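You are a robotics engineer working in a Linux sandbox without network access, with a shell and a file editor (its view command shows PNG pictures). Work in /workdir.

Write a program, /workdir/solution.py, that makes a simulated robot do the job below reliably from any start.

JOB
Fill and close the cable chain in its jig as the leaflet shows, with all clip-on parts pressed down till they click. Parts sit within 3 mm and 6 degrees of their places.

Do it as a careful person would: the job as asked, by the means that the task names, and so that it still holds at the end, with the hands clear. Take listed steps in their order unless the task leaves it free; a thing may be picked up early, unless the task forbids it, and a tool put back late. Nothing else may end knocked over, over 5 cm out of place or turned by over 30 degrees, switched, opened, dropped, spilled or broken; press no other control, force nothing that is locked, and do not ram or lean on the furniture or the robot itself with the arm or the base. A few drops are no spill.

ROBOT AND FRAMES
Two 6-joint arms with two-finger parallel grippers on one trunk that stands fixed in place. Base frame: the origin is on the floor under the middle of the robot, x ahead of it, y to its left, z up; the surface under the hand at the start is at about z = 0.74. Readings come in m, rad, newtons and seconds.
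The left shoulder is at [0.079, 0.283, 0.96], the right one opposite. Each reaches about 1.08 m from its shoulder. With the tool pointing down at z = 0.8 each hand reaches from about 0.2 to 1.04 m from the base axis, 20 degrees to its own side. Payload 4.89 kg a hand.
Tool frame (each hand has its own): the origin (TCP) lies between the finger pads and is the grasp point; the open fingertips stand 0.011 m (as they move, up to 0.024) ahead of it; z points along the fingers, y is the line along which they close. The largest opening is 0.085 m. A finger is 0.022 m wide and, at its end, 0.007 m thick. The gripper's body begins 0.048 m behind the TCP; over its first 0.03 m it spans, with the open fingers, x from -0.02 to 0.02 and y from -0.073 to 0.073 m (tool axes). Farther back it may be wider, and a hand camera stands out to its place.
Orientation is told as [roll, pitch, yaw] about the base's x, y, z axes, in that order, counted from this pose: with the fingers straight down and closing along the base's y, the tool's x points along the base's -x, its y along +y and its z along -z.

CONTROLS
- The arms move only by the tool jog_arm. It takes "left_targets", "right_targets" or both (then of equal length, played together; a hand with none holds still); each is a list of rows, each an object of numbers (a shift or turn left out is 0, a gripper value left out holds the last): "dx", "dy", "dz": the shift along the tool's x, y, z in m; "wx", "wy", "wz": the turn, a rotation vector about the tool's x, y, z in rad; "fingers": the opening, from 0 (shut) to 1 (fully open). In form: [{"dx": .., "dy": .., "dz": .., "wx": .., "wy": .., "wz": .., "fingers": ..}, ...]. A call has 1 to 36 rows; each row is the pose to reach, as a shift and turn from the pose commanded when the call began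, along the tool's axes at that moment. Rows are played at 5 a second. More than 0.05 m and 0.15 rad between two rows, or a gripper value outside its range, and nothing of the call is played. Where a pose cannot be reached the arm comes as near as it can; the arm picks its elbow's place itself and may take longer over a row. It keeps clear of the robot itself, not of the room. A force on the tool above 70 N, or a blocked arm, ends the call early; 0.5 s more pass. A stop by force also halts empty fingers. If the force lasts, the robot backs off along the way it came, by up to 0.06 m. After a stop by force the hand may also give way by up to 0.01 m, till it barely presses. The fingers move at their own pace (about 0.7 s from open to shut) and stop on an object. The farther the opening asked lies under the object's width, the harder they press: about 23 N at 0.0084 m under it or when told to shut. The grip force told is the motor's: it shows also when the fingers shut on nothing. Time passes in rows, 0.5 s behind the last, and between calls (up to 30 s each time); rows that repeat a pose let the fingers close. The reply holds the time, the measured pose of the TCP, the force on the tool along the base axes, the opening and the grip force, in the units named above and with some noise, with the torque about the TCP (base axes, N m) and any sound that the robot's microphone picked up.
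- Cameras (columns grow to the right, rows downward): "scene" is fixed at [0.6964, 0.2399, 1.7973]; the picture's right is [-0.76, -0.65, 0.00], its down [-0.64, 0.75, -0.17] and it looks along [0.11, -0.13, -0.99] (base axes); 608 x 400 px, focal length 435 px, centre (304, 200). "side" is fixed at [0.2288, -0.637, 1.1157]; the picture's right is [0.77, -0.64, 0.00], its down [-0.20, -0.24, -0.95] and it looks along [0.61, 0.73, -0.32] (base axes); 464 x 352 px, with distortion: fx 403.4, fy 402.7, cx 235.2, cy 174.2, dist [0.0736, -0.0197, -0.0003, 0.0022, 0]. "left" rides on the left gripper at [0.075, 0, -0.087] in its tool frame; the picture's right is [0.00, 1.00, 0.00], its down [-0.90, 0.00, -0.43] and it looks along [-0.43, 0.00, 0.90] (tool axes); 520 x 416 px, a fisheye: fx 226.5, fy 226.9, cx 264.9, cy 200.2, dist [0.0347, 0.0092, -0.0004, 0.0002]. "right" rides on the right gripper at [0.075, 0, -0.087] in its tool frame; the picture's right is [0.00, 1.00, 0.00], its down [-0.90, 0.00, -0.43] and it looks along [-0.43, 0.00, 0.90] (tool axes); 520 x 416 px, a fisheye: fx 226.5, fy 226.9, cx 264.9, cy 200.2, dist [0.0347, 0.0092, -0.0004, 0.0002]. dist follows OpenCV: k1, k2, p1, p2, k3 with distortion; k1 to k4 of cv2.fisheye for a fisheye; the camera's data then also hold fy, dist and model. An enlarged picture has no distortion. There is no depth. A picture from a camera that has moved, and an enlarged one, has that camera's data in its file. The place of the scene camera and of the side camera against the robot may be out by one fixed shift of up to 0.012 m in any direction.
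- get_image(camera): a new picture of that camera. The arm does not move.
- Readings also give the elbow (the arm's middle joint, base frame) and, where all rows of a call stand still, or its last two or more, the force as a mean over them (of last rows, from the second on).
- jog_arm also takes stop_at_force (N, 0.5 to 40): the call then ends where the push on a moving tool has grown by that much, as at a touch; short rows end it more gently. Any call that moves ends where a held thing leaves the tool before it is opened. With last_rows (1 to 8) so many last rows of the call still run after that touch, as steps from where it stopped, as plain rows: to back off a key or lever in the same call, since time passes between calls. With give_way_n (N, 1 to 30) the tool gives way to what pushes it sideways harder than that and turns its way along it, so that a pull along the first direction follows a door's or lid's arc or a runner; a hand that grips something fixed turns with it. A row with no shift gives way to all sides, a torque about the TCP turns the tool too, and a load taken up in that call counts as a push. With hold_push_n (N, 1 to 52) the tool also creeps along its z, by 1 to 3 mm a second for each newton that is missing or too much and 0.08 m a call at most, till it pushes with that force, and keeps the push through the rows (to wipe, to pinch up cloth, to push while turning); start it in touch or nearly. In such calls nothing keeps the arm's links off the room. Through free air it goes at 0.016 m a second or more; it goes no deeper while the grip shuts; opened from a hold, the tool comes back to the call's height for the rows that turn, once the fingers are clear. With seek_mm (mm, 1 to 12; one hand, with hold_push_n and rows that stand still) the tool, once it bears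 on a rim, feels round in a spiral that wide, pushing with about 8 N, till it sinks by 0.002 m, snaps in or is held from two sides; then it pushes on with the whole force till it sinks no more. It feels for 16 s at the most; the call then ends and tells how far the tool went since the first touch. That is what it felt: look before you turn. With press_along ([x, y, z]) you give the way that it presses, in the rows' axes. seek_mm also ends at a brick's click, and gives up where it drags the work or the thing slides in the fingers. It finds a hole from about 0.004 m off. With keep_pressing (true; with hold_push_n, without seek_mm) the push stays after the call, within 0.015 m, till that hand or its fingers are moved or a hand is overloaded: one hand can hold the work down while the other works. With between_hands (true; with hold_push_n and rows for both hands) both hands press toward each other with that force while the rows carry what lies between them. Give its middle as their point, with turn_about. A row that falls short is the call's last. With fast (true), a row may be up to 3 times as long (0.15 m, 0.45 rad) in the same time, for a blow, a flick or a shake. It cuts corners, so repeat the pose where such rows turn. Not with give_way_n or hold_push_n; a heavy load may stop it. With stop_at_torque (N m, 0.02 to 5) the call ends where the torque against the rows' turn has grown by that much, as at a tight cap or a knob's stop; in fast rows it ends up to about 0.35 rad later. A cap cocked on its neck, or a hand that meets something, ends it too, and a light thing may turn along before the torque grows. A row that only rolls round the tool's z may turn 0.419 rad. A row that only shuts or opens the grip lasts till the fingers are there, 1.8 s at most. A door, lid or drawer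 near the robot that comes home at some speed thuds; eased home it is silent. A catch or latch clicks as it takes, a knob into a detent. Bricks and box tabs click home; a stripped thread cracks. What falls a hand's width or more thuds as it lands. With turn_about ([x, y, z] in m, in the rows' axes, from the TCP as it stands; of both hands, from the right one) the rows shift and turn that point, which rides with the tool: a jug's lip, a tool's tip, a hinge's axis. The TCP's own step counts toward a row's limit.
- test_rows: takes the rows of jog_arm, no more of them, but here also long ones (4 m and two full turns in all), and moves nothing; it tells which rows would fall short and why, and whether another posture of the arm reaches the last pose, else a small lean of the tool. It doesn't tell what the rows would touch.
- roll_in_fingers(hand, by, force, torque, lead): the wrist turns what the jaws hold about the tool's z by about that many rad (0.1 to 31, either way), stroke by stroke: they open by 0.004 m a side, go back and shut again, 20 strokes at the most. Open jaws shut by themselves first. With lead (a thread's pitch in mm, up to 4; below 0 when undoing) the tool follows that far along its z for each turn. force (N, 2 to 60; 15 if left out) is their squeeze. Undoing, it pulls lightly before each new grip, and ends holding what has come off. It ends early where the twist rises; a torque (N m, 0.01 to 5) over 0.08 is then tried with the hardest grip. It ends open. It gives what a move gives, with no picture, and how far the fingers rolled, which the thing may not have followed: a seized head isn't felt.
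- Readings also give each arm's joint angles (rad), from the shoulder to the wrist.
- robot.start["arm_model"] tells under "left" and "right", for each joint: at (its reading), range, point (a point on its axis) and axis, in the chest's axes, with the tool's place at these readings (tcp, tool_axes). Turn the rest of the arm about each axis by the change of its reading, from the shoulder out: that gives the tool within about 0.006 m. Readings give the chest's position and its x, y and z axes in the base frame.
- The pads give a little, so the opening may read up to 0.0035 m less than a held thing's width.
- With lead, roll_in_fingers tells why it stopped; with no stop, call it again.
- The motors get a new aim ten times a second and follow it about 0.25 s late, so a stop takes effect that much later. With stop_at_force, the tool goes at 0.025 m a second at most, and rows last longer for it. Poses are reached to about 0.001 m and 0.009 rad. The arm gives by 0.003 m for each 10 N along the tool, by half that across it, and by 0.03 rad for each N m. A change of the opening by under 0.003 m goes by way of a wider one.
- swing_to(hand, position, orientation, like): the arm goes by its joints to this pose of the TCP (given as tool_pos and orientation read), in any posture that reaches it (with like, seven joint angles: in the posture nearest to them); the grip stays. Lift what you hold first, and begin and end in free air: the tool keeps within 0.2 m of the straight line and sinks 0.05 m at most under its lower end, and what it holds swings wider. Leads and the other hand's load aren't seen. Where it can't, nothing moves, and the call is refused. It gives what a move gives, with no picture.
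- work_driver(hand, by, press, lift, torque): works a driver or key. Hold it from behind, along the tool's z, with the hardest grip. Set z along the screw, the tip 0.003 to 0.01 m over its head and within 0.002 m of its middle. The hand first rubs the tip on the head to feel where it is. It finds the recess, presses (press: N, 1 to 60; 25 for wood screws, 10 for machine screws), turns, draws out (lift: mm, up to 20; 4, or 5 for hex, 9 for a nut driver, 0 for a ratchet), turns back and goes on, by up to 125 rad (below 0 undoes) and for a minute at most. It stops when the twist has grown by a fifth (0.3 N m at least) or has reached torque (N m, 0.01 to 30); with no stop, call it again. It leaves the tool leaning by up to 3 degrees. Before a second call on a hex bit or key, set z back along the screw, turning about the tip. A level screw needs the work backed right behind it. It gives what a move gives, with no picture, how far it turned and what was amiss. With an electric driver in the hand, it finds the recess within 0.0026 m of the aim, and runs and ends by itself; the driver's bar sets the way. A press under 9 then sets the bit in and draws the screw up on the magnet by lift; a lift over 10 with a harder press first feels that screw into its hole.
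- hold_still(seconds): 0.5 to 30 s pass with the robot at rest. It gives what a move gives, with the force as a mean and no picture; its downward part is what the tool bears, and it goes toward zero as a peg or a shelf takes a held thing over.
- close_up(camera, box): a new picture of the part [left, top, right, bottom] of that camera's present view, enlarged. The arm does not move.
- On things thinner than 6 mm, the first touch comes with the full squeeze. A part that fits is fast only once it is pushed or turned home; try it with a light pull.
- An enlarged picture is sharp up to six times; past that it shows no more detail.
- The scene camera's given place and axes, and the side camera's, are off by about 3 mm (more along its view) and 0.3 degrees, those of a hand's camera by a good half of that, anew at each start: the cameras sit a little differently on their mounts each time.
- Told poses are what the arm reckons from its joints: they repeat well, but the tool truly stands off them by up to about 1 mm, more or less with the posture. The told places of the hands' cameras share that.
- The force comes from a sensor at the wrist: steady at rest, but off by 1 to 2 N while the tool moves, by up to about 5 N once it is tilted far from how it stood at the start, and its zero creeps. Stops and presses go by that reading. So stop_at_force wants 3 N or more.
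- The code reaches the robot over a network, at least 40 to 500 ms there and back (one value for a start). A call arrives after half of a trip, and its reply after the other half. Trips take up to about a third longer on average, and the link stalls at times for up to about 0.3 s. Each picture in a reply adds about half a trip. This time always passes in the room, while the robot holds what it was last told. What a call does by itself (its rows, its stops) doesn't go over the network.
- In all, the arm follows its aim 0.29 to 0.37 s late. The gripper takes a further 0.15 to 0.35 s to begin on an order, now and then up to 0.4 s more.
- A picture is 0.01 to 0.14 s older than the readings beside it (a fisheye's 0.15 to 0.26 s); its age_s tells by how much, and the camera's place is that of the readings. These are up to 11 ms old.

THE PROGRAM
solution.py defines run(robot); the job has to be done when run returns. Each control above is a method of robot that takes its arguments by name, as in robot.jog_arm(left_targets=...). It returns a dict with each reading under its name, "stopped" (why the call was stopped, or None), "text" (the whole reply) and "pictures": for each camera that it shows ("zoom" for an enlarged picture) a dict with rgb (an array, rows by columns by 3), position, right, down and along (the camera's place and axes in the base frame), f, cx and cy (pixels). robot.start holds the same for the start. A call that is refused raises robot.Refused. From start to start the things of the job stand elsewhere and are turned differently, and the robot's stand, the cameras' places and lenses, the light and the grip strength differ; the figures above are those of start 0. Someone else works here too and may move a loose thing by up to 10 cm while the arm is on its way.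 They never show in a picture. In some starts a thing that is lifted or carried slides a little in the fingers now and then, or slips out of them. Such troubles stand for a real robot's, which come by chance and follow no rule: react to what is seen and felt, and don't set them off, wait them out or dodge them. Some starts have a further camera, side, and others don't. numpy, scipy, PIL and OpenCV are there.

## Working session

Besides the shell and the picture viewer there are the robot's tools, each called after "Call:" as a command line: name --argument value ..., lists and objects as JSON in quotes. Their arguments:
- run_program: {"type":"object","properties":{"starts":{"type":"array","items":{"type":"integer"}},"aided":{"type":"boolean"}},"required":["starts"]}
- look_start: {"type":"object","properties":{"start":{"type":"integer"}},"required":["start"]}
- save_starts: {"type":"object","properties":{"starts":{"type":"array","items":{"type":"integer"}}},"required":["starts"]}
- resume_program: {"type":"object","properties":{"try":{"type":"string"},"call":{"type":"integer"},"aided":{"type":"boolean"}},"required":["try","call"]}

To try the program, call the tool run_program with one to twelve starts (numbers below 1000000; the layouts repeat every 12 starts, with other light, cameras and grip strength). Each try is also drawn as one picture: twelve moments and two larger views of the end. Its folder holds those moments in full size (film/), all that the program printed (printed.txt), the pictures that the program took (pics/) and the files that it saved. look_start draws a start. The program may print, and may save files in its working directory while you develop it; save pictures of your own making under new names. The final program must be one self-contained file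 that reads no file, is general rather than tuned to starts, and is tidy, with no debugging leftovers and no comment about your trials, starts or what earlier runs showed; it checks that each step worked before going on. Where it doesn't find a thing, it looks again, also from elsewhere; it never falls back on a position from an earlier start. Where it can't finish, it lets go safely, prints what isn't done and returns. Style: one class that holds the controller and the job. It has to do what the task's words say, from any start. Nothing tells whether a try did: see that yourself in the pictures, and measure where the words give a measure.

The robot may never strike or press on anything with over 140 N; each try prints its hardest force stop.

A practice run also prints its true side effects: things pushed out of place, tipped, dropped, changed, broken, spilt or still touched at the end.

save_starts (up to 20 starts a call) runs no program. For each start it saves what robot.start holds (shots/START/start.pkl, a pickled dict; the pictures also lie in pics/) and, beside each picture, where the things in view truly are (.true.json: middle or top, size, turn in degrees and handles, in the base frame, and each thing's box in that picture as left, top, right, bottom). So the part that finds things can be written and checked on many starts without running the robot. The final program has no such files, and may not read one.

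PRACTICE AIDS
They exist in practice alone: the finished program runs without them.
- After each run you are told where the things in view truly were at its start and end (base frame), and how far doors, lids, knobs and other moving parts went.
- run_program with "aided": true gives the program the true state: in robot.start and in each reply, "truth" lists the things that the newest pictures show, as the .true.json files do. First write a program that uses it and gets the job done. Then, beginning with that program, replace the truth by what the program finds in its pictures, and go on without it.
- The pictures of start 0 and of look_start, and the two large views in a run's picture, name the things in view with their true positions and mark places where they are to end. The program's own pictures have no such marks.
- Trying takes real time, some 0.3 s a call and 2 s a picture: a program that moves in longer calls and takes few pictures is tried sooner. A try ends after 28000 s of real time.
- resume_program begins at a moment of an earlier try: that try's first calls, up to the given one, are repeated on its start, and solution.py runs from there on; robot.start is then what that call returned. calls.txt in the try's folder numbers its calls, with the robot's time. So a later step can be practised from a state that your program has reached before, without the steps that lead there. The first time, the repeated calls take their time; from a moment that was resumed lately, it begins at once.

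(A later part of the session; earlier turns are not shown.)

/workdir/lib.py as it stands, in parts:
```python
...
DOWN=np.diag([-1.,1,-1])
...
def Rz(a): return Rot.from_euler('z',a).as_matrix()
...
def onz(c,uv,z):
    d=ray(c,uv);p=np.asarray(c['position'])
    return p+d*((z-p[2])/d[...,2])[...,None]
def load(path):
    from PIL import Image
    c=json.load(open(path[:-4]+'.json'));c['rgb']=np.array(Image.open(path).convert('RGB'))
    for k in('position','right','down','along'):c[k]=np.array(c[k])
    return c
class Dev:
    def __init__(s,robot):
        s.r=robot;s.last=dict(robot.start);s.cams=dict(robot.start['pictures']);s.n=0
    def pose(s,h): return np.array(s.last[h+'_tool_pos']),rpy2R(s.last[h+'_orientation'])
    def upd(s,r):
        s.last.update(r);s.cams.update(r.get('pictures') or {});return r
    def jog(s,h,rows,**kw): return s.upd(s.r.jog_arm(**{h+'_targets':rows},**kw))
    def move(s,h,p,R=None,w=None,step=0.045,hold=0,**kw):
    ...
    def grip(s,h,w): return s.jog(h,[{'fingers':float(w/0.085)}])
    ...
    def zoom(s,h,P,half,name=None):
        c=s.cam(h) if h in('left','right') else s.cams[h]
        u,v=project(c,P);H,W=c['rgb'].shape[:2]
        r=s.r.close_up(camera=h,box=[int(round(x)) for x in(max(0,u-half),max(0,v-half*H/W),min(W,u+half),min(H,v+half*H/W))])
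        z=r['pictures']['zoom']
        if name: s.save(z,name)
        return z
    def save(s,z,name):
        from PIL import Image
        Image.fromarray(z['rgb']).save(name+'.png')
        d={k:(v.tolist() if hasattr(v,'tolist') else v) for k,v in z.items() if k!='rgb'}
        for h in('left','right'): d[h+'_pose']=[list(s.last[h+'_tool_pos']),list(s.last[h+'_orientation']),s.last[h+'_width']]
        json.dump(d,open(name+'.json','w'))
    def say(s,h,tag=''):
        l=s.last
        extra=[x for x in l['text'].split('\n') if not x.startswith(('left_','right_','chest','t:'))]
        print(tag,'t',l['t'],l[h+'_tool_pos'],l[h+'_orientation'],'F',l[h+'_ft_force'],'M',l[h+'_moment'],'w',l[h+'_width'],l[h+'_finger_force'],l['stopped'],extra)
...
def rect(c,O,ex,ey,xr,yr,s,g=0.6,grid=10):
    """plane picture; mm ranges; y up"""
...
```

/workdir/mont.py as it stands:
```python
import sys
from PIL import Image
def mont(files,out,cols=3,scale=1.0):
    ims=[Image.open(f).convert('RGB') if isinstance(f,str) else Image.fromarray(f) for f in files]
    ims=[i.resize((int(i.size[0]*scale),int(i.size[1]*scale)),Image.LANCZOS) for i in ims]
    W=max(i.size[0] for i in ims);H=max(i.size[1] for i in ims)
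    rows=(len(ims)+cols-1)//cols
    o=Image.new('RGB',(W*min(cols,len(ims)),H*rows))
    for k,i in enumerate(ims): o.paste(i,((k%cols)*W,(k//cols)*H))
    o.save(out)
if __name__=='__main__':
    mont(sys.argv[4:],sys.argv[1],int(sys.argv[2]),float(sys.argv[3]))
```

View /workdir/pics/a.png

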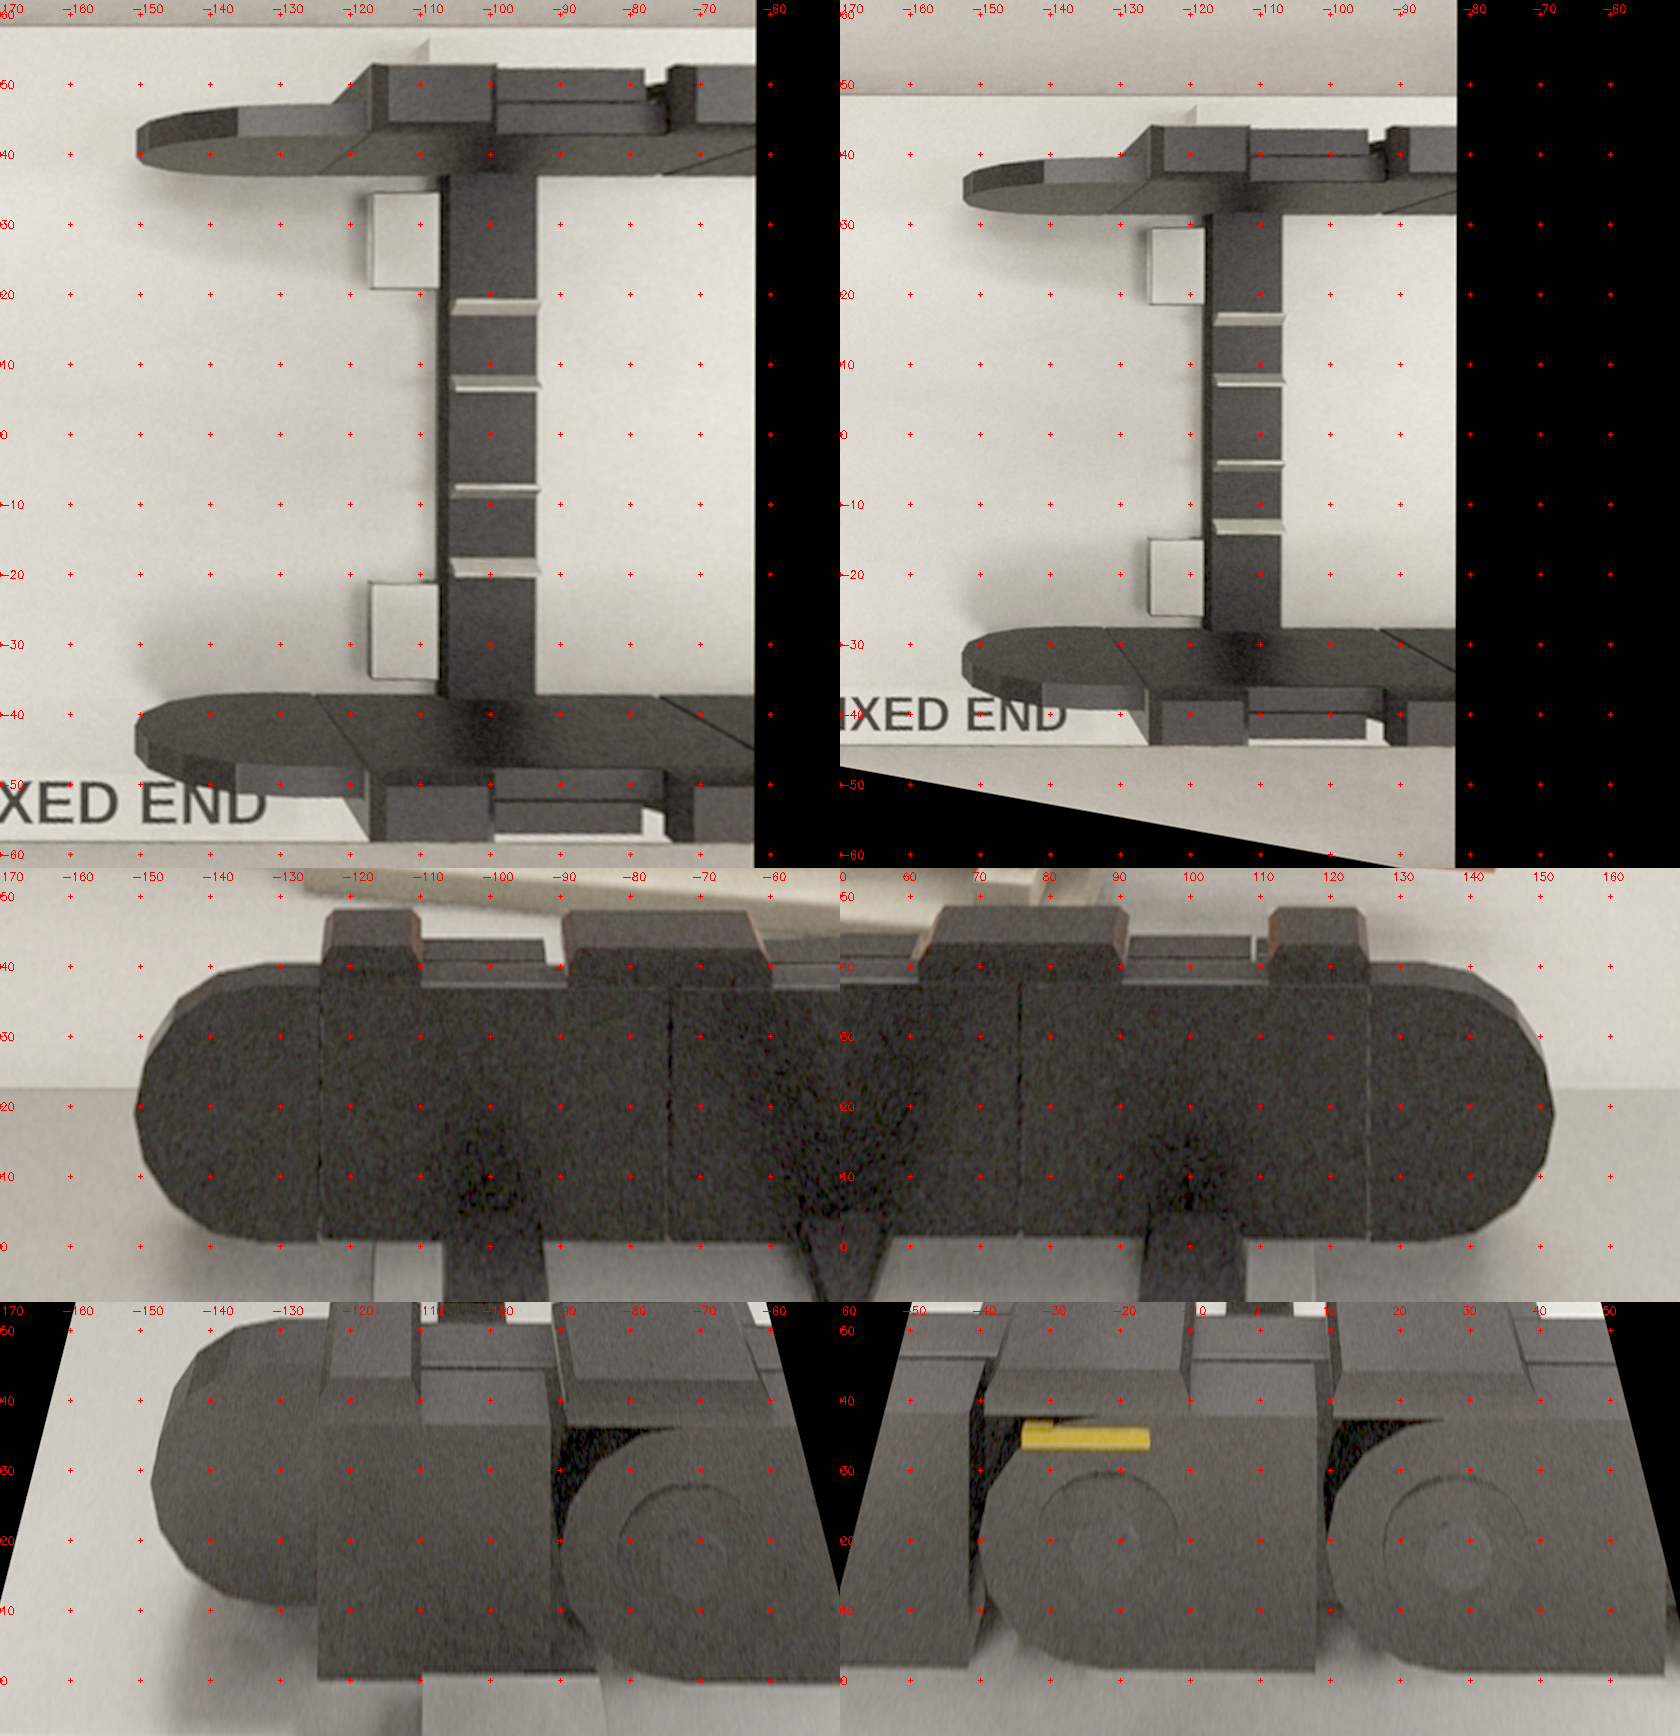

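```bash
cd /workdir; cat > t.py <<'EOF'
from lib import *
from mont import mont
L=lambda n:load(f'runs/005_start0/{n}.png')
V=lambda n:load(f'runs/004_start0/{n}.png')
m5=lambda x,y:(520-(x%468)/0.9,520-(y%468)/0.9)
m4=lambda x,y:(520-(x%624)/1.2,520-(y%624)/1.2)
Z=np.array([0,0,1.])
def ax(d): a=np.radians(d);return np.array([np.cos(a),np.sin(a),0]),np.array([-np.sin(a),np.cos(a),0])
X,Y=ax(-91)
s=10
r1=[rect(L('s2'),np.array([.736,.442,.75])-Y*.0015,X,Z,(-20,20),(-5,42),s,1,5),rect(L('s2'),np.array([.736,.442,.75])-Y*.004,X,Z,(-15,15),(-5,42),s,1,5),rect(L('s1'),np.array([.736,.442,.75])-X*.0105,Y,Z,(-15,15),(-5,42),s,1,5),rect(L('c0'),np.array([.933,.405,.748])-X*.0025,Y,Z,(-45,45),(-5,42),s,1,5)]
X,Y=ax(-113);O=np.array([.701,.054,.74])
r2=[rect(V('v8'),O+Y*.0415,X,Z,(-35,35),(-5,42),s,.6,5),rect(V('v8'),O+Z*.003,-Y,X,(-60,60),(-12,35),s,.6,5)]
a=onz(L('m2'),m5(1479,799),.74);b=onz(L('m2'),m5(1598,797),.74);c=onz(L('m0'),m5(1091,751),.74);e=onz(L('m0'),m5(1234,708),.74)
print(a,b,c,e,np.linalg.norm(a-b),np.linalg.norm(c-e))
X,Y=ax(0);O=np.array([.696,-.2,.752])
r3=[rect(L('x0'),O-X*.01,Y,Z,(-50,50),(-5,25),s,.6,5),rect(L('x2'),O-Y*.0455,X,Z,(-15,15),(-5,25),s,.6,5),rect(L('m2'),(a+b)/2,(b-a)/np.linalg.norm(b-a),Z,(-15,15),(-5,25),s,1,5),rect(L('m0'),(c+e)/2,(e-c)/np.linalg.norm(e-c),Z,(-15,15),(-5,25),s,1,5)]
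r4=[rect(L('x1'),O+Z*.012,Y,X,(-50,50),(-15,15),s,.6,5),rect(L('x3'),np.array([.889,-.128,.752]),X,Y,(-45,45),(-15,15),s,.6,5)]
def g(n,e,xr):
    c=L(n);return rect(c,c['left_pose'][0],e,Z,xr,(-30,170),3.2,.6,20)
r5=[g('g0',X,(-80,80)),g('g1',X,(-80,80)),g('g2',X,(-120,80))]
rows=[np.hstack(r) for r in(r1,r2,r3,r4,r5)]
W=max(r.shape[1] for r in rows)
from PIL import Image
Image.fromarray(np.vstack([np.pad(r,((0,0),(0,W-r.shape[1]),(0,0))) for r in rows])).save('pics/a.png')
print(L('g0')['left_pose'])
EOF
python3 t.py
```

```text
[0.69990868 0.31000302 0.74      ] [0.68530779 0.30558642 0.74      ] [0.68584857 0.30482852 0.74      ] [0.69232516 0.28365173 0.74      ] 0.0152542566514985 0.022145038191877665
[[0.7006, 0.1997, 0.9498], [0.005, 0.002, 1.572], 0.0121]
```

View /workdir/pics/a.png

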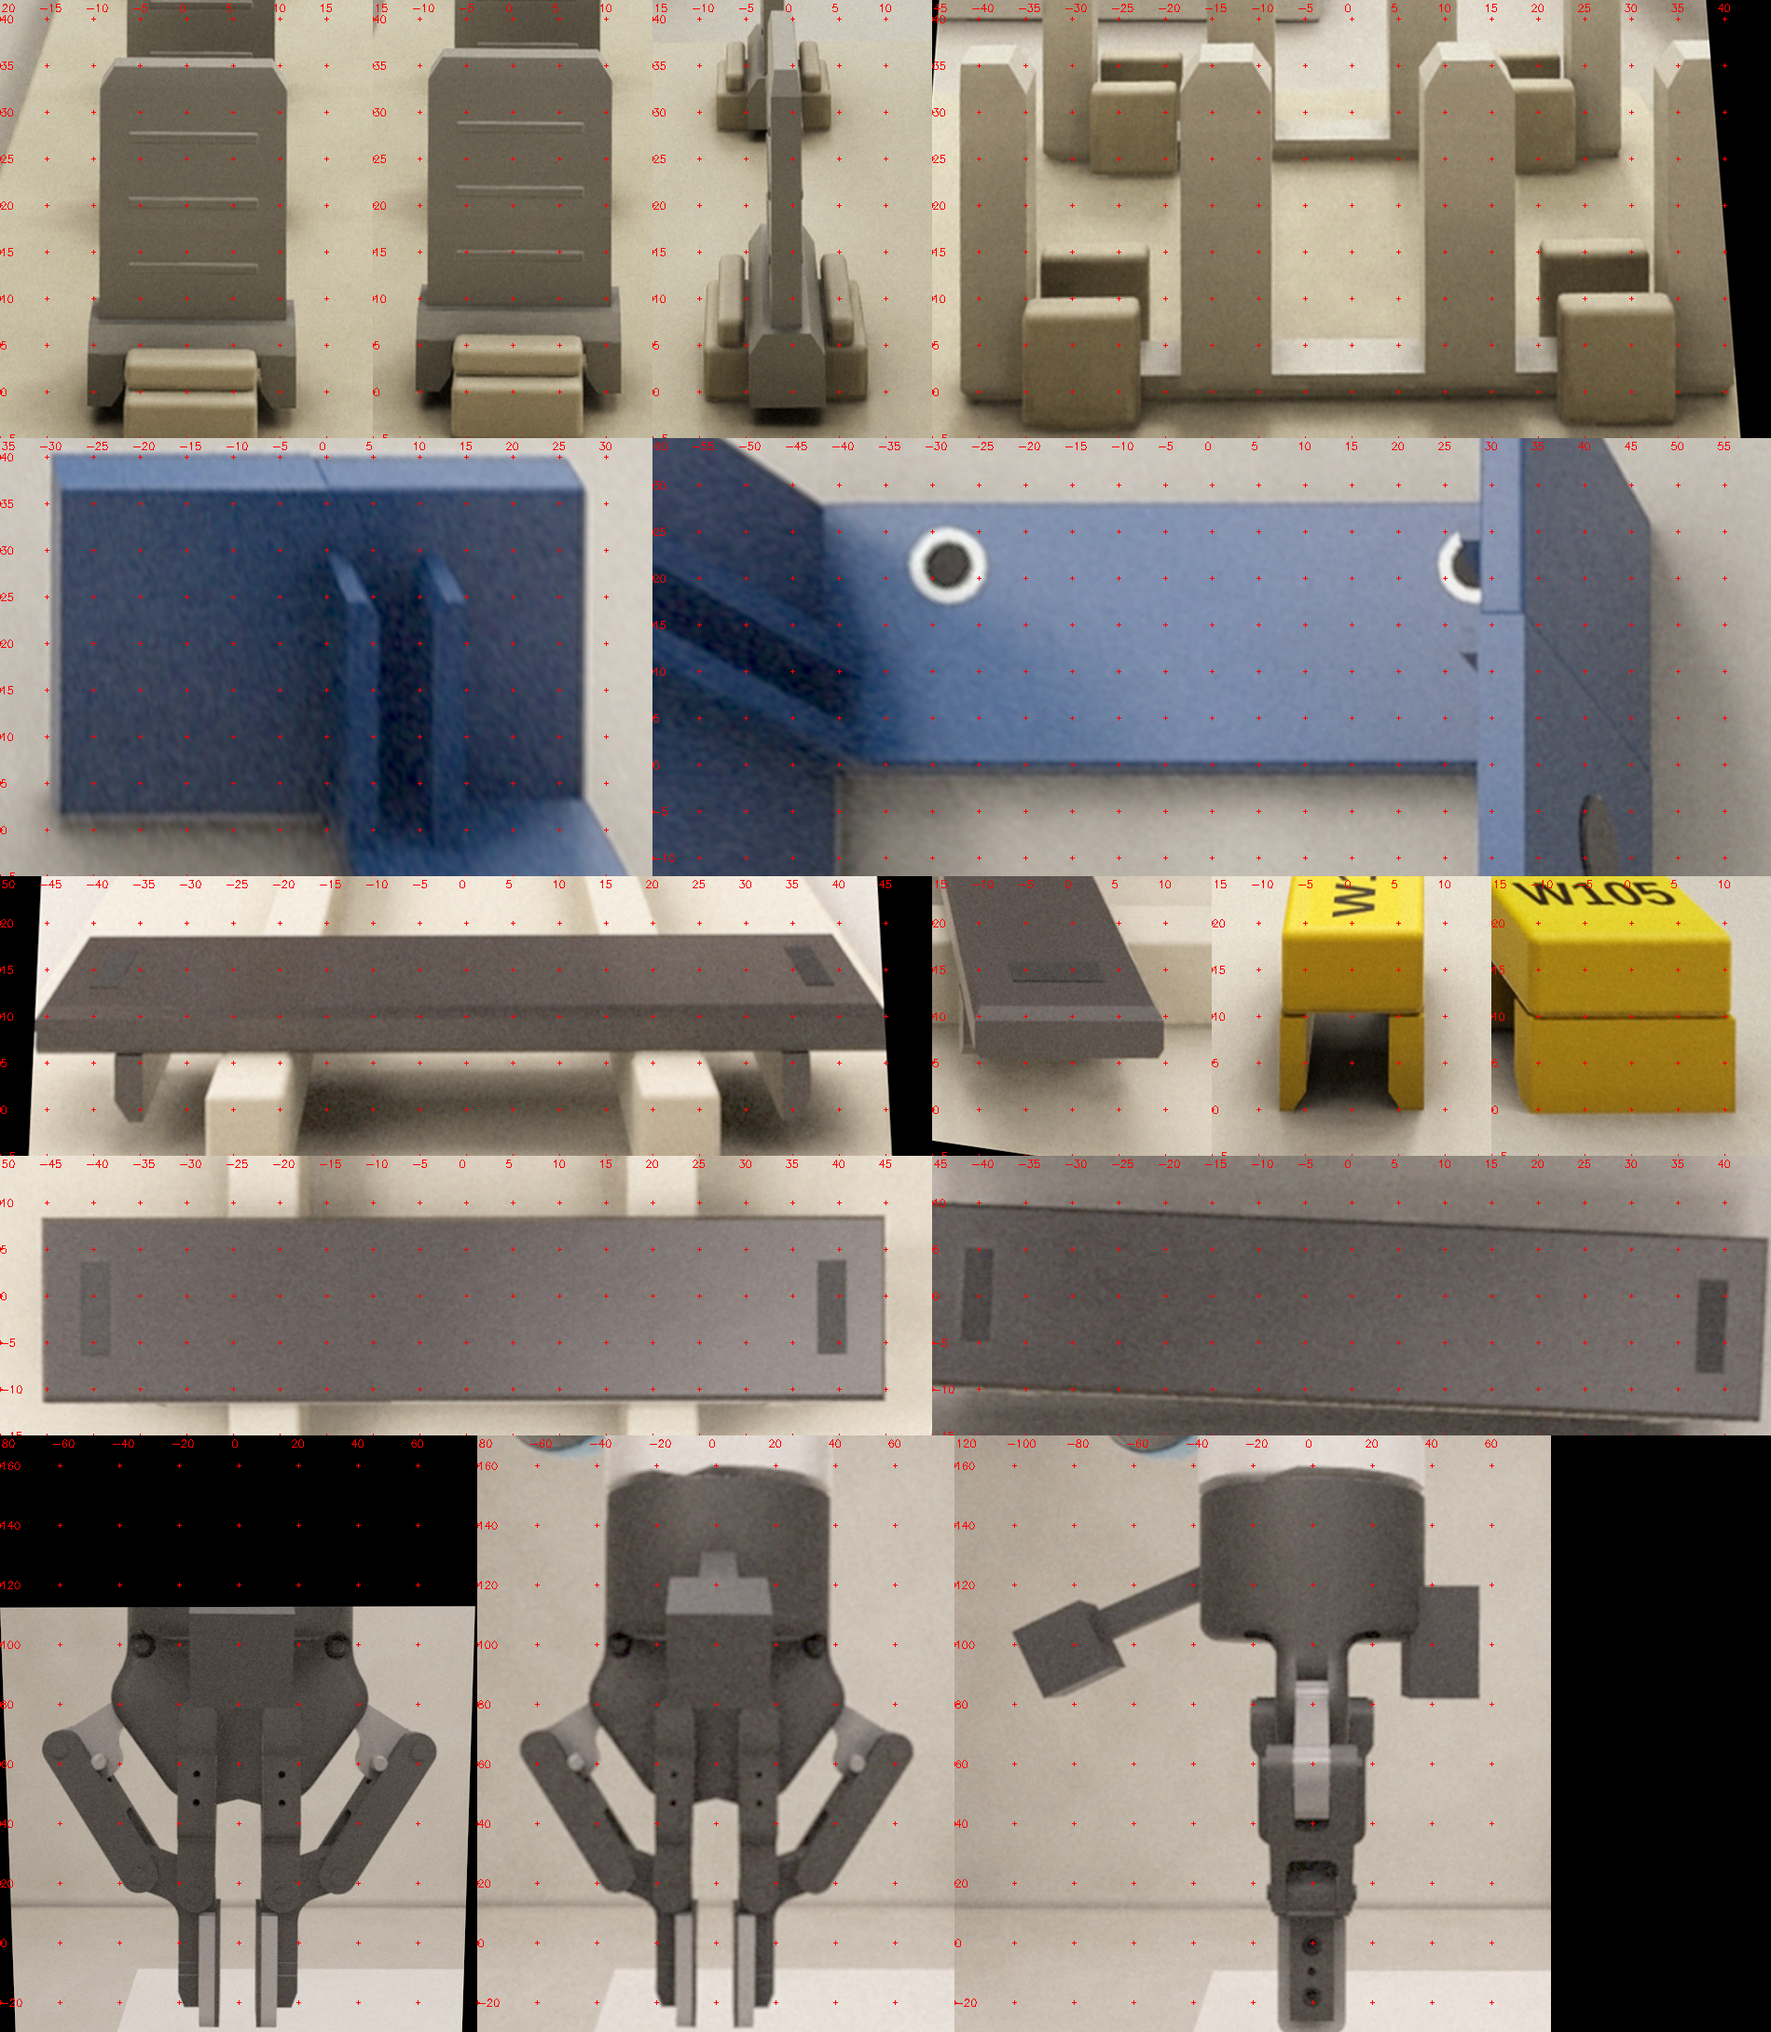

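```bash
cd /workdir; cat >> lib.py <<'EOF'
def _say(s,h,tag=''):
    l=s.last
    extra=[x for x in l['text'].split('\n') if not x.startswith(('left_','right_','chest','t:')) and 'joints allow' not in x]
    print(tag,l[h+'_tool_pos'],l[h+'_orientation'],'F',l[h+'_ft_force'],'w',l[h+'_width'],l[h+'_finger_force'],l['stopped'] or '',extra or '')
Dev.say=_say
def _fine(s,h,p,R,n=3,log=False):
    s.move(h,p,R)
    for i in range(n):
        p0,R0=s.pose(h);e=(p0-p)*1000;a=Rot.from_matrix(R0@R.T).as_rotvec()*1000
        if log:print('   err',e.round(1),a.round(0))
        if np.abs(e).max()<0.25 and np.abs(a).max()<3:break
        s.move(h,p,R)
Dev.fine=_fine
EOF
cat > solution.py <<'EOF'
import sys; sys.path.insert(0,'/workdir')
from lib import *
import time
def run(robot):
    sys.stdout=open('log.txt','w',buffering=1)
    d=Dev(robot);h='left'
    J=lambda u,v,z:np.array([0.87+v/1000,0.10-u/1000,0.748+z/1000])
    up=np.array([0,0,0.001])
    def pick(p,yaw,w):
        R=Rz(np.radians(yaw))@DOWN
        d.move(h,p+60*up,R,w=w);d.fine(h,p+20*up,R,4,True);d.fine(h,p,R,1);d.grip(h,0);d.say(h,'grip');d.move(h,p+70*up,R);d.say(h,'lift')
    def place(p,yaw,w,zs=(4,2,1,0,-1,-2,-3,-5,-7)):
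        R=Rz(np.radians(yaw))@DOWN
        d.move(h,p+60*up,R);d.fine(h,p+45*up,R,3);d.fine(h,p+(zs[0]+5)*up,R,4,True)
        z0=zs[0]+5
        for z in zs:
            r=d.jog(h,[{'dz':(z0-z)/1000}]*3);z0=z;d.say(h,f'z{z} {(d.pose(h)[0]-p)[2]*1000:.1f}')
        print(r['text']) if w==0.0121 else 0
        d.zoom(h,p-35*up,70)
        d.jog(h,[{'dz':z0/1000}]);d.grip(h,w);d.move(h,p+60*up,R);d.say(h,'left it')
    pick(np.array([0.8155,0.4403,0.797]),-91,0.016);place(J(-100,13,35.5-12+24),-90,0.0121)
    pick(np.array([0.8143,0.3763,0.797]),-91,0.016);place(J(-100,-13,35.5-12+24),-90,0.012,(4,2,1,0,-1))
    # black bracket by a wall
    a=np.radians(-108);O=np.array([.726,.162,.74])
    pick(O+Rz(a)@[0,-.0435,0.0365-0.006+.024],-108,0.02);place(J(-153.5,-43.5,36.5-6+24),-90,0.014,(30,10,4,2,1,0,-1,-2,-3))
    R=Rz(-np.pi/2)@DOWN
    d.move(h,J(-168,0,80),R,w=0);d.fine(h,J(-168,0,36),R)
    for i in range(3):
        d.jog(h,[{'dz':0.005*k} for k in(1,2,3)],stop_at_force=10);d.say(h,'press')
    d.move(h,J(-168,0,110),R);d.zoom(h,J(-150,0,10),70)
    pick(np.array([0.932,0.361,0.784-.014+.024]),-1,0.018);place(J(-160.5,0,39-14+24),0,0.014,(25,10,4,2,1,0,-1,-2,-4,-6))
    pick(np.array([0.6959,0.297,0.74+.009+.024]),-73,0.03);place(J(-25,-41.25,32+9+24),-90,0.024,(8,4,2,1,0,-1,-2,-4,-6))
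    d.move(h,[0.6,0.45,0.95])
    h='right'
    pick(np.array([0.6955,-0.2,0.757+.024]),90,0.035);place(J(100,0,34+24),0,0.028,(8,4,2,1,0,-1,-2,-4,-6,-8))
    d.move(h,[0.6,-0.3,0.95])
    d.zoom('scene',J(0,0,0),110)
EOF
```

```text
(no output)
```

Call:
run_program --starts '[0]' --aided true

```text
start 0: the program ran to its end; ended at 235 s after 204 calls; force stops 0; side effects: none; picture: runs/006_start0/film.png
truly, at the start (base frame, m): strain relief comb middle [0.933, 0.405, 0.766], turned -91.0 degrees; strain relief comb middle [0.932, 0.361, 0.766], turned -91.0 degrees; orange cable length middle [0.984, 0.13, 0.763], turned -96.0 degrees; green cable length middle [1.016, 0.126, 0.761], turned -96.0 degrees; grey cable length middle [1.048, 0.123, 0.762], turned -96.0 degrees; separator middle [0.736, 0.442, 0.768], turned -91.0 degrees; separator middle [0.734, 0.378, 0.768], turned -91.0 degrees; separator middle [0.776, 0.441, 0.768], turned -91.0 degrees; separator middle [0.774, 0.377, 0.768], turned -91.0 degrees; separator middle [0.816, 0.44, 0.768], turned -91.0 degrees; separator middle [0.814, 0.376, 0.768], turned -91.0 degrees; black end bracket middle [0.726, 0.162, 0.758], turned -108.0 degrees; blue end bracket middle [0.701, 0.054, 0.758], turned -113.0 degrees; crossbar middle [0.696, -0.2, 0.758], turned 0.0 degrees; crossbar middle [1.006, -0.145, 0.746], turned 146.0 degrees; crossbar middle [0.889, -0.128, 0.746], turned 88.0 degrees
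truly, at the end (base frame, m): strain relief comb middle [0.933, 0.405, 0.766], turned -91.0 degrees; strain relief comb middle [0.872, 0.26, 0.77], turned -90.0 degrees; orange cable length middle [0.984, 0.13, 0.763], turned -96.0 degrees; green cable length middle [1.016, 0.126, 0.761], turned -96.0 degrees; grey cable length middle [1.048, 0.123, 0.762], turned -96.0 degrees; separator middle [0.736, 0.442, 0.768], turned -91.0 degrees; separator middle [0.734, 0.378, 0.768], turned -91.0 degrees; separator middle [0.776, 0.441, 0.768], turned -91.0 degrees; separator middle [0.774, 0.377, 0.768], turned -91.0 degrees; separator middle [0.884, 0.2, 0.766], turned -90.0 degrees; separator middle [0.858, 0.2, 0.767], turned -91.0 degrees; black end bracket middle [0.871, 0.254, 0.767], turned -90.0 degrees; blue end bracket middle [0.701, 0.054, 0.758], turned -113.0 degrees; crossbar middle [0.869, 0.0, 0.784], turned -90.0 degrees; crossbar middle [1.006, -0.145, 0.746], turned 146.0 degrees; crossbar middle [0.889, -0.128, 0.746], turned 88.0 degrees
```

```bash
cd /workdir; cat runs/006_start0/log.txt
```

```text
   err [-0.2  0.2  0.7] [-3. -2.  5.]
   err [-0.1 -0.2 -0.2] [-4. -2. -4.]
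   err [-0.1  0.  -0.1] [4. 5. 5.]
   err [-0.2  0.  -0.1] [-2.  0. -4.]
grip [0.8162, 0.4399, 0.7976] [-0.006, 0.005, -1.592] F [0.2, 0.1, 0.2] w 0.0033 18.0  
lift [0.8153, 0.4404, 0.8665] [0.0, -0.002, -1.583] F [0.0, -0.1, -0.4] w 0.0033 17.9  
   err [-0.4  0.1  0.3] [1. 2. 3.]
   err [-0.1  0.2 -0.1] [1. 2. 3.]
z4 3.8 [0.8829, 0.2, 0.7993] [-0.002, 0.001, -1.568] F [0.0, -0.1, 0.4] w 0.0033 18.1  
z2 1.7 [0.8828, 0.2001, 0.7972] [-0.002, 0.001, -1.568] F [0.2, -0.3, 0.7] w 0.0033 17.9  
z1 1.2 [0.8828, 0.2, 0.7967] [-0.002, 0.001, -1.568] F [0.0, 0.0, 1.8] w 0.0033 17.9  
z0 0.1 [0.8829, 0.1998, 0.7956] [-0.002, 0.003, -1.568] F [-0.5, 0.4, 3.0] w 0.0033 18.7  ['heard: snap']
z-1 0.1 [0.8829, 0.1998, 0.7956] [-0.002, 0.003, -1.568] F [-0.8, 0.5, 4.7] w 0.0033 18.8  
z-2 0.1 [0.8829, 0.1998, 0.7956] [-0.002, 0.003, -1.568] F [-1.4, 0.5, 6.6] w 0.0033 18.2  
z-3 0.1 [0.8829, 0.1998, 0.7956] [-0.002, 0.003, -1.568] F [-2.1, 0.4, 8.5] w 0.0033 18.1  
z-5 0.1 [0.8829, 0.1998, 0.7956] [0.0, 0.003, -1.568] F [-3.1, 0.7, 11.9] w 0.0033 18.1  
z-7 0.1 [0.883, 0.1998, 0.7956] [0.0, 0.003, -1.568] F [-4.3, 0.8, 15.4] w 0.0033 18.5  
t: 31.9
left_tool_pos: [0.883, 0.1998, 0.7956]
left_orientation: [0.0, 0.003, -1.568]
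left_ft_force: [-4.3, 0.8, 15.4]
left_mean force: [-4.3, 1.06, 15.19]
left_moment: [0.05, 0.06, 0.01]
left_width: 0.0033
left_finger_force: 18.5
left_joint angles: [0.105, 1.065, 0.0, 0.841, 1.904, 1.574, -1.464]
left_elbow: [0.429, 0.3741, 1.1661]
right_tool_pos: [0.5964, -0.1875, 1.0588]
right_orientation: [0.0, 0.0, 0.0]
right_ft_force: [0.0, 0.2, -0.8]
right_mean force: [0.14, 0.01, -0.51]
right_moment: [-0.03, -0.01, -0.01]
right_width: 0.0851
right_finger_force: 0.1
right_joint angles: [0.178, 0.201, 0.0, 1.564, 1.766, 1.571, 0.178]
right_elbow: [0.1421, -0.398, 1.3762]
left joints allow a turn about the tool's z of: [1.571, -4.538]
chest position: [-0.0005, -0.0001, 0.96]
chest axes: [[1.0, 0.0, 0.0005], [0.0, 1.0, 0.0001], [-0.0005, -0.0001, 1.0]]
left it [0.8828, 0.1998, 0.8556] [0.005, -0.004, -1.567] F [-0.2, 0.0, -0.4] w 0.0121 0.1  
   err [0.2 0.  0.6] [3. 3. 1.]
   err [-0.6 -0.4 -0.6] [2. 3. 1.]
   err [0.4 0.4 0.5] [-4. -1. -7.]
   err [-0.6 -0.4 -0.5] [-3. -2.  1.]
grip [0.8145, 0.3765, 0.7964] [0.009, 0.002, -1.586] F [-0.4, 0.3, 0.1] w 0.0033 18.8  
lift [0.8142, 0.3766, 0.8677] [-0.006, -0.002, -1.595] F [-0.3, 0.2, -0.3] w 0.0033 18.1  
   err [ 0.2 -0.1  0.5] [-4. -3.  5.]
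   err [-0.3  0.1  0.2] [ 2.  2. -3.]
   err [ 0.   0.1 -0.6] [-4. -4.  4.]
   err [0.  0.  0.3] [5. 4. 4.]
z4 4.0 [0.8569, 0.2, 0.7995] [0.001, -0.002, -1.576] F [-0.2, 0.3, 0.4] w 0.0033 18.6  
z2 1.7 [0.8568, 0.1998, 0.7972] [0.001, -0.002, -1.576] F [-0.1, 0.6, 0.2] w 0.0033 17.9  
z1 0.8 [0.8567, 0.1999, 0.7963] [0.001, -0.002, -1.576] F [-0.2, 0.5, 0.3] w 0.0033 18.3  
z0 -0.2 [0.8568, 0.2, 0.7953] [0.001, -0.002, -1.576] F [-0.1, 0.4, 0.8] w 0.0033 18.2  
z-1 -0.4 [0.8568, 0.2, 0.7951] [0.003, -0.002, -1.576] F [-0.2, 0.1, 2.4] w 0.0033 18.3  
left it [0.8568, 0.2002, 0.855] [0.003, -0.002, -1.571] F [-0.3, 0.5, 0.2] w 0.0121 0.1  
   err [ 0.4 -1.3  1. ] [-0.  2.  2.]
   err [-0.   0.9 -0.1] [-3.  1.  2.]
   err [ 0.4 -0.1 -0.2] [ 4. -5. -7.]
   err [-0.5 -0.2 -0.1] [-4.  1.  2.]
grip [0.6843, 0.175, 0.7948] [-0.002, -0.004, -1.892] F [0.5, 0.3, 0.5] w 0.004 19.5  
lift [0.6845, 0.1759, 0.8639] [0.0, -0.004, -1.882] F [0.1, 0.7, -0.3] w 0.004 19.0  
   err [-0.1  0.5  0.6] [ 2. -2. -0.]
   err [ 0.5 -0.6 -0.9] [ 2. -2. -0.]
   err [0.2 0.3 0.5] [-5.  5. -0.]
   err [0.2 0.2 0.4] [ 2. -1. -0.]
z30 29.0 [0.8259, 0.2534, 0.8315] [0.001, 0.002, -1.571] F [0.0, 0.3, 0.0] w 0.004 19.7  
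z10 9.7 [0.8262, 0.2532, 0.8122] [0.001, 0.002, -1.571] F [0.3, 0.5, 0.1] w 0.004 19.5  
z4 3.6 [0.8261, 0.2532, 0.8061] [0.001, 0.0, -1.571] F [-0.1, 0.6, 1.4] w 0.004 20.0  
z2 3.5 [0.8261, 0.2532, 0.806] [0.003, 0.0, -1.571] F [-1.1, 0.7, 4.3] w 0.004 20.0  
z1 3.3 [0.8262, 0.2533, 0.8058] [0.003, 0.0, -1.571] F [-1.2, 1.2, 6.2] w 0.004 20.2  
z0 3.2 [0.8263, 0.2534, 0.8057] [0.004, -0.002, -1.571] F [-2.0, 1.1, 8.2] w 0.004 19.5  
z-1 3.1 [0.8264, 0.2535, 0.8056] [0.004, -0.002, -1.573] F [-2.3, 1.4, 10.2] w 0.004 19.5  
z-2 3.4 [0.8263, 0.2535, 0.8059] [0.007, -0.002, -1.571] F [-1.0, 2.3, 11.9] w 0.004 19.6  
z-3 3.4 [0.8264, 0.2536, 0.8059] [0.005, -0.004, -1.572] F [-4.0, 1.3, 14.5] w 0.004 19.7  
left it [0.8262, 0.2535, 0.8582] [-0.007, 0.0, -1.564] F [-0.1, 0.2, -0.2] w 0.0141 0.1  
press [0.8705, 0.2687, 0.776] [0.004, 0.0, -1.574] F [-0.5, 0.7, 1.5] w 0.0 18.0 stopped in row 3 (left hand): the force on the tool changed by as much as was asked; the commanded pose now lies on the row's line, as far along as the tool got ['heard: snap', "stopped in row 3 (left hand): the force on the tool changed by as much as was asked; the commanded pose now lies on the row's line, as far along as the tool got"]
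press [0.8705, 0.2687, 0.776] [0.003, 0.0, -1.573] F [0.3, 0.5, 1.2] w 0.0 18.2 stopped in row 3 (left hand): the force on the tool changed by as much as was asked; the commanded pose now lies on the row's line, as far along as the tool got ["stopped in row 3 (left hand): the force on the tool changed by as much as was asked; the commanded pose now lies on the row's line, as far along as the tool got"]
press [0.8705, 0.2686, 0.776] [0.003, 0.0, -1.573] F [-0.2, 0.3, 1.8] w 0.0 19.2 stopped in row 3 (left hand): the force on the tool changed by as much as was asked; the commanded pose now lies on the row's line, as far along as the tool got ["stopped in row 3 (left hand): the force on the tool changed by as much as was asked; the commanded pose now lies on the row's line, as far along as the tool got"]
   err [-0.6  0.1  0.5] [ 2. -2.  0.]
   err [-0.6  0.1 -0.3] [ 2. -2.  0.]
   err [ 0.7  0.1 -0.4] [ 2. -2.  0.]
   err [ 0.1 -0.5 -0.2] [-4.  5. -1.]
grip [0.9322, 0.3615, 0.7938] [-0.005, 0.005, -0.017] F [-0.3, 0.5, 0.0] w 0.0053 20.9  
lift [0.9319, 0.3603, 0.8645] [0.002, 0.0, -0.018] F [0.1, 0.4, 0.1] w 0.0048 21.1  
   err [-0.3 -0.6  0.3] [ 2. -3. -7.]
   err [ 0.1  0.4 -0.6] [-3.  3.  2.]
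   err [0.  0.3 0.5] [ 1. -4.  2.]
   err [-0.1  0.2 -0.3] [-3.  3.  2.]
z25 24.9 [0.8695, 0.2601, 0.8219] [0.002, -0.004, -0.007] F [0.3, 0.3, 0.6] w 0.0048 20.3  
z10 10.0 [0.8697, 0.26, 0.807] [0.002, -0.004, -0.007] F [0.3, 0.4, 0.3] w 0.0053 21.1  
z4 3.9 [0.8697, 0.2601, 0.8009] [0.002, -0.004, -0.007] F [-0.2, 0.5, 0.2] w 0.0048 21.2  
z2 2.0 [0.8697, 0.2601, 0.799] [0.002, -0.004, -0.007] F [0.1, 1.4, 1.2] w 0.0048 20.8  
z1 1.1 [0.8698, 0.2596, 0.7981] [0.002, -0.002, -0.007] F [0.1, 0.6, 1.4] w 0.0048 20.7  
z0 1.0 [0.8699, 0.2596, 0.798] [0.002, -0.002, -0.007] F [0.2, 0.8, 3.4] w 0.0048 21.2  
z-1 0.9 [0.8699, 0.2596, 0.7979] [0.002, 0.0, -0.007] F [-0.2, 1.0, 5.1] w 0.0048 21.1  
z-2 0.7 [0.87, 0.2596, 0.7977] [0.002, 0.002, -0.007] F [-0.4, 0.7, 6.7] w 0.0048 20.9  
z-4 0.6 [0.8701, 0.2596, 0.7976] [0.002, 0.0, -0.007] F [-1.8, 0.9, 10.4] w 0.0048 20.4  
z-6 0.6 [0.8703, 0.2596, 0.7976] [0.002, 0.0, -0.007] F [-2.1, 1.2, 11.9] w 0.0048 20.6  
left it [0.8693, 0.2607, 0.8576] [0.002, -0.002, 0.002] F [0.2, 0.4, -0.2] w 0.0141 0.2  
   err [-0.4  0.2  1.1] [ 2. -1. -3.]
   err [ 0.7  0.1 -0.7] [ 2. -1. -3.]
   err [-0.6  0.3  0.4] [-3.  3.  5.]
   err [ 0.  -0.5  0. ] [-3.  3. -5.]
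grip [0.6959, 0.2973, 0.7729] [-0.004, -0.002, -1.279] F [-0.1, 1.1, 0.5] w 0.0156 22.4  
lift [0.6965, 0.2967, 0.843] [0.0, 0.005, -1.27] F [0.2, 0.6, 0.1] w 0.0156 22.9  
   err [-0.   0.1  0.4] [4. 2. 2.]
   err [-0.3  0.1 -1. ] [-3. -4. -7.]
   err [ 0.5 -0.4  0.4] [3. 3. 2.]
   err [-0.5  0.6  0.2] [-3. -3.  2.]
z8 7.7 [0.8291, 0.1247, 0.8207] [-0.005, -0.001, -1.569] F [-0.1, 0.6, 1.0] w 0.0156 22.9  
z4 3.7 [0.8289, 0.1246, 0.8167] [-0.007, -0.001, -1.569] F [-0.6, 0.6, 0.8] w 0.0156 22.9  
z2 1.4 [0.8289, 0.1246, 0.8144] [-0.006, -0.002, -1.569] F [0.1, 1.4, 0.7] w 0.0156 22.8  
z1 0.7 [0.8288, 0.1246, 0.8137] [-0.006, -0.002, -1.569] F [0.1, 1.1, 1.5] w 0.0156 22.6  
z0 0.4 [0.8288, 0.1246, 0.8134] [-0.006, -0.002, -1.569] F [0.4, 0.8, 2.8] w 0.0156 23.0  
z-1 -0.6 [0.8286, 0.1253, 0.8124] [-0.005, 0.001, -1.569] F [-2.7, 3.7, 3.2] w 0.0156 22.9  ['heard: snap']
z-2 -0.6 [0.8287, 0.1253, 0.8124] [-0.005, 0.001, -1.569] F [-3.4, 3.5, 5.3] w 0.0156 22.6  
z-4 -0.6 [0.8287, 0.1253, 0.8124] [-0.005, 0.001, -1.569] F [-4.5, 3.7, 9.1] w 0.0156 22.7  
z-6 -0.6 [0.8287, 0.1253, 0.8124] [-0.005, 0.001, -1.569] F [-5.7, 3.8, 12.9] w 0.0156 22.8  
left it [0.8288, 0.125, 0.8728] [0.0, -0.005, -1.569] F [0.2, 0.8, -0.3] w 0.0244 0.0  
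   err [-0.4 -0.1 -0.7] [ 2. -4.  1.]
   err [0.3 0.1 0.8] [-3.  2. -7.]
   err [ 0.1  0.1 -0.3] [9. 0. 2.]
   err [-0.7 -0.3 -0.4] [-4.  2.  1.]
grip [0.6955, -0.1992, 0.7809] [-0.004, -0.002, 1.564] F [0.1, 1.0, -1.0] w 0.02 22.8  
lift [0.6961, -0.2007, 0.8517] [0.004, 0.003, 1.572] F [0.0, 0.3, -1.3] w 0.02 22.4  
   err [ 0.7  0.2 -0.2] [ 0.  0. -7.]
   err [-0.1 -0.4 -0.3] [0. 0. 2.]
   err [0.  0.7 0.3] [0. 0. 2.]
   err [ 0.  -0.8  0.2] [0. 0. 2.]
z8 7.1 [0.8702, 0.0006, 0.8131] [0.0, 0.0, 0.002] F [0.8, 0.0, -1.0] w 0.02 22.8  
z4 3.8 [0.8703, 0.0006, 0.8098] [0.0, 0.0, 0.002] F [0.4, -1.1, -0.1] w 0.02 22.9  
z2 2.5 [0.8707, 0.0002, 0.8085] [0.0, -0.003, 0.0] F [0.2, -1.8, 1.7] w 0.02 22.8  
z1 0.9 [0.8702, -0.0001, 0.8069] [-0.004, -0.002, 0.0] F [0.6, -2.3, 1.2] w 0.02 22.8  ['heard: snap']
z0 0.9 [0.8701, -0.0001, 0.8069] [-0.004, -0.002, 0.0] F [1.7, -1.7, 2.1] w 0.02 22.8  
z-1 0.9 [0.87, -0.0002, 0.8069] [-0.004, -0.004, 0.0] F [2.2, -1.8, 3.5] w 0.02 22.6  
z-2 0.9 [0.87, -0.0002, 0.8069] [-0.004, -0.004, 0.0] F [2.0, -1.9, 5.0] w 0.02 22.9  
z-4 0.9 [0.87, -0.0002, 0.8069] [-0.004, -0.004, 0.0] F [1.3, -1.8, 8.2] w 0.02 22.6  
z-6 0.9 [0.87, -0.0002, 0.8069] [-0.002, -0.004, 0.0] F [1.1, -2.7, 11.3] w 0.02 22.9  
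z-8 0.8 [0.87, -0.0002, 0.8068] [-0.002, -0.005, 0.0] F [-0.2, -3.3, 14.5] w 0.02 23.0  
left it [0.8701, -0.0, 0.8667] [-0.002, -0.005, 0.0] F [-0.8, 0.0, -0.5] w 0.0279 0.0  
```

```bash
cd /workdir; cat > solution.py <<'EOF'
import sys; sys.path.insert(0,'/workdir')
from lib import *
import time
def run(robot):
    sys.stdout=open('log.txt','w',buffering=1)
    t0=time.time()
    d=Dev(robot);up=np.array([0,0,0.001])
    T0=robot.start['truth']
    cab=[t for t in T0 if 'green' in t['name']][0]['centre']
    for h,s in(('left',1),('right',-1)):
        d.move(h,[0.45,s*0.55,1.0],DOWN,hold=2)
        d.zoom(h,d.pose(h)[0],110,'fing_'+h)
    d.save(d.upd(robot.get_image(camera='scene'))['pictures']['scene'],'scene')
    d.zoom('scene',[1.13,cab[1]-0.1,0.79],60,'leaf')
    d.zoom('scene',[0.87,cab[1],0.75],130,'jig')
    def look():
        return d.upd(robot.get_image(camera='scene'))['truth']
    known=look()
    def changes(tag):
        for t in d.last['truth']:
            k=min([k for k in known if k['name']==t['name']] or [None],key=lambda k:k and np.linalg.norm(np.subtract(k['centre'],t['centre'])))
            if t['centre'][2]<0.79 and (k is None or np.linalg.norm(np.subtract(k['centre'],t['centre']))>0.004):
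                print('  CHANGED',tag,d.last['t'],t['name'],t['centre'],t['yaw'],t['tilt'],'nearest',k and k['centre']);known.append(t)
    def rel(h,name):
        p,R=d.pose(h)
        c=[t for t in d.last['truth'] if t['name']==name]
        if not c:return 'none'
        t=min(c,key=lambda t:np.linalg.norm(t['centre']-p))
        ex=[x for x in d.last['text'].split('\n') if not x.startswith(('left_','right_','chest','t:')) and 'joints allow' not in x]
        return f"{d.last['t']} {(R.T@(t['centre']-p)*1000).round(0)} t{t['tilt']} w{d.last[h+'_width']*1000:.1f} {ex or ''}"
    items=[t for t in T0 if t['name']=='separator'][:4]+[t for t in T0 if 'bracket' in t['name']]+[t for t in T0 if t['name']=='crossbar' and t['centre'][0]<0.9 and t['tilt']==0]
    for t in items:
        c=np.array(t['centre']);h='left' if c[1]>0 else 'right';yaw=t['yaw']
        if t['name']=='separator':p=c*[1,1,0]+[0,0,0.797];w=0.016
        elif t['name']=='crossbar':p=c+23*up;w=0.03;yaw+=90
        else:p=c*[1,1,0]+Rz(np.radians(yaw))@[0.025,-0.0435,0.74+.0365-.012+.024];w=0.02
        yaw=(yaw+90)%180-90;R=Rz(np.radians(yaw))@DOWN
        print(t['name'],t['centre'])
        for z in(130,60,20,0):
            d.move(h,p+z*up,R,w=w);changes(z)
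        d.grip(h,0);changes('grip');out=[rel(h,t['name'])]
        for q in(p+70*up,p+70*up+[0,-0.15*np.sign(c[1]),0],p+70*up,p+20*up,p+1*up):
            d.move(h,q,R);out.append(rel(h,t['name']));changes('carry')
        print('  ',' | '.join(out))
        d.grip(h,w);d.move(h,p+100*up,R);d.move(h,[0.5,0.45*np.sign(c[1]),1.0],DOWN)
    look();changes('end')
    print(time.time()-t0)
EOF
```

```text
(no output)
```

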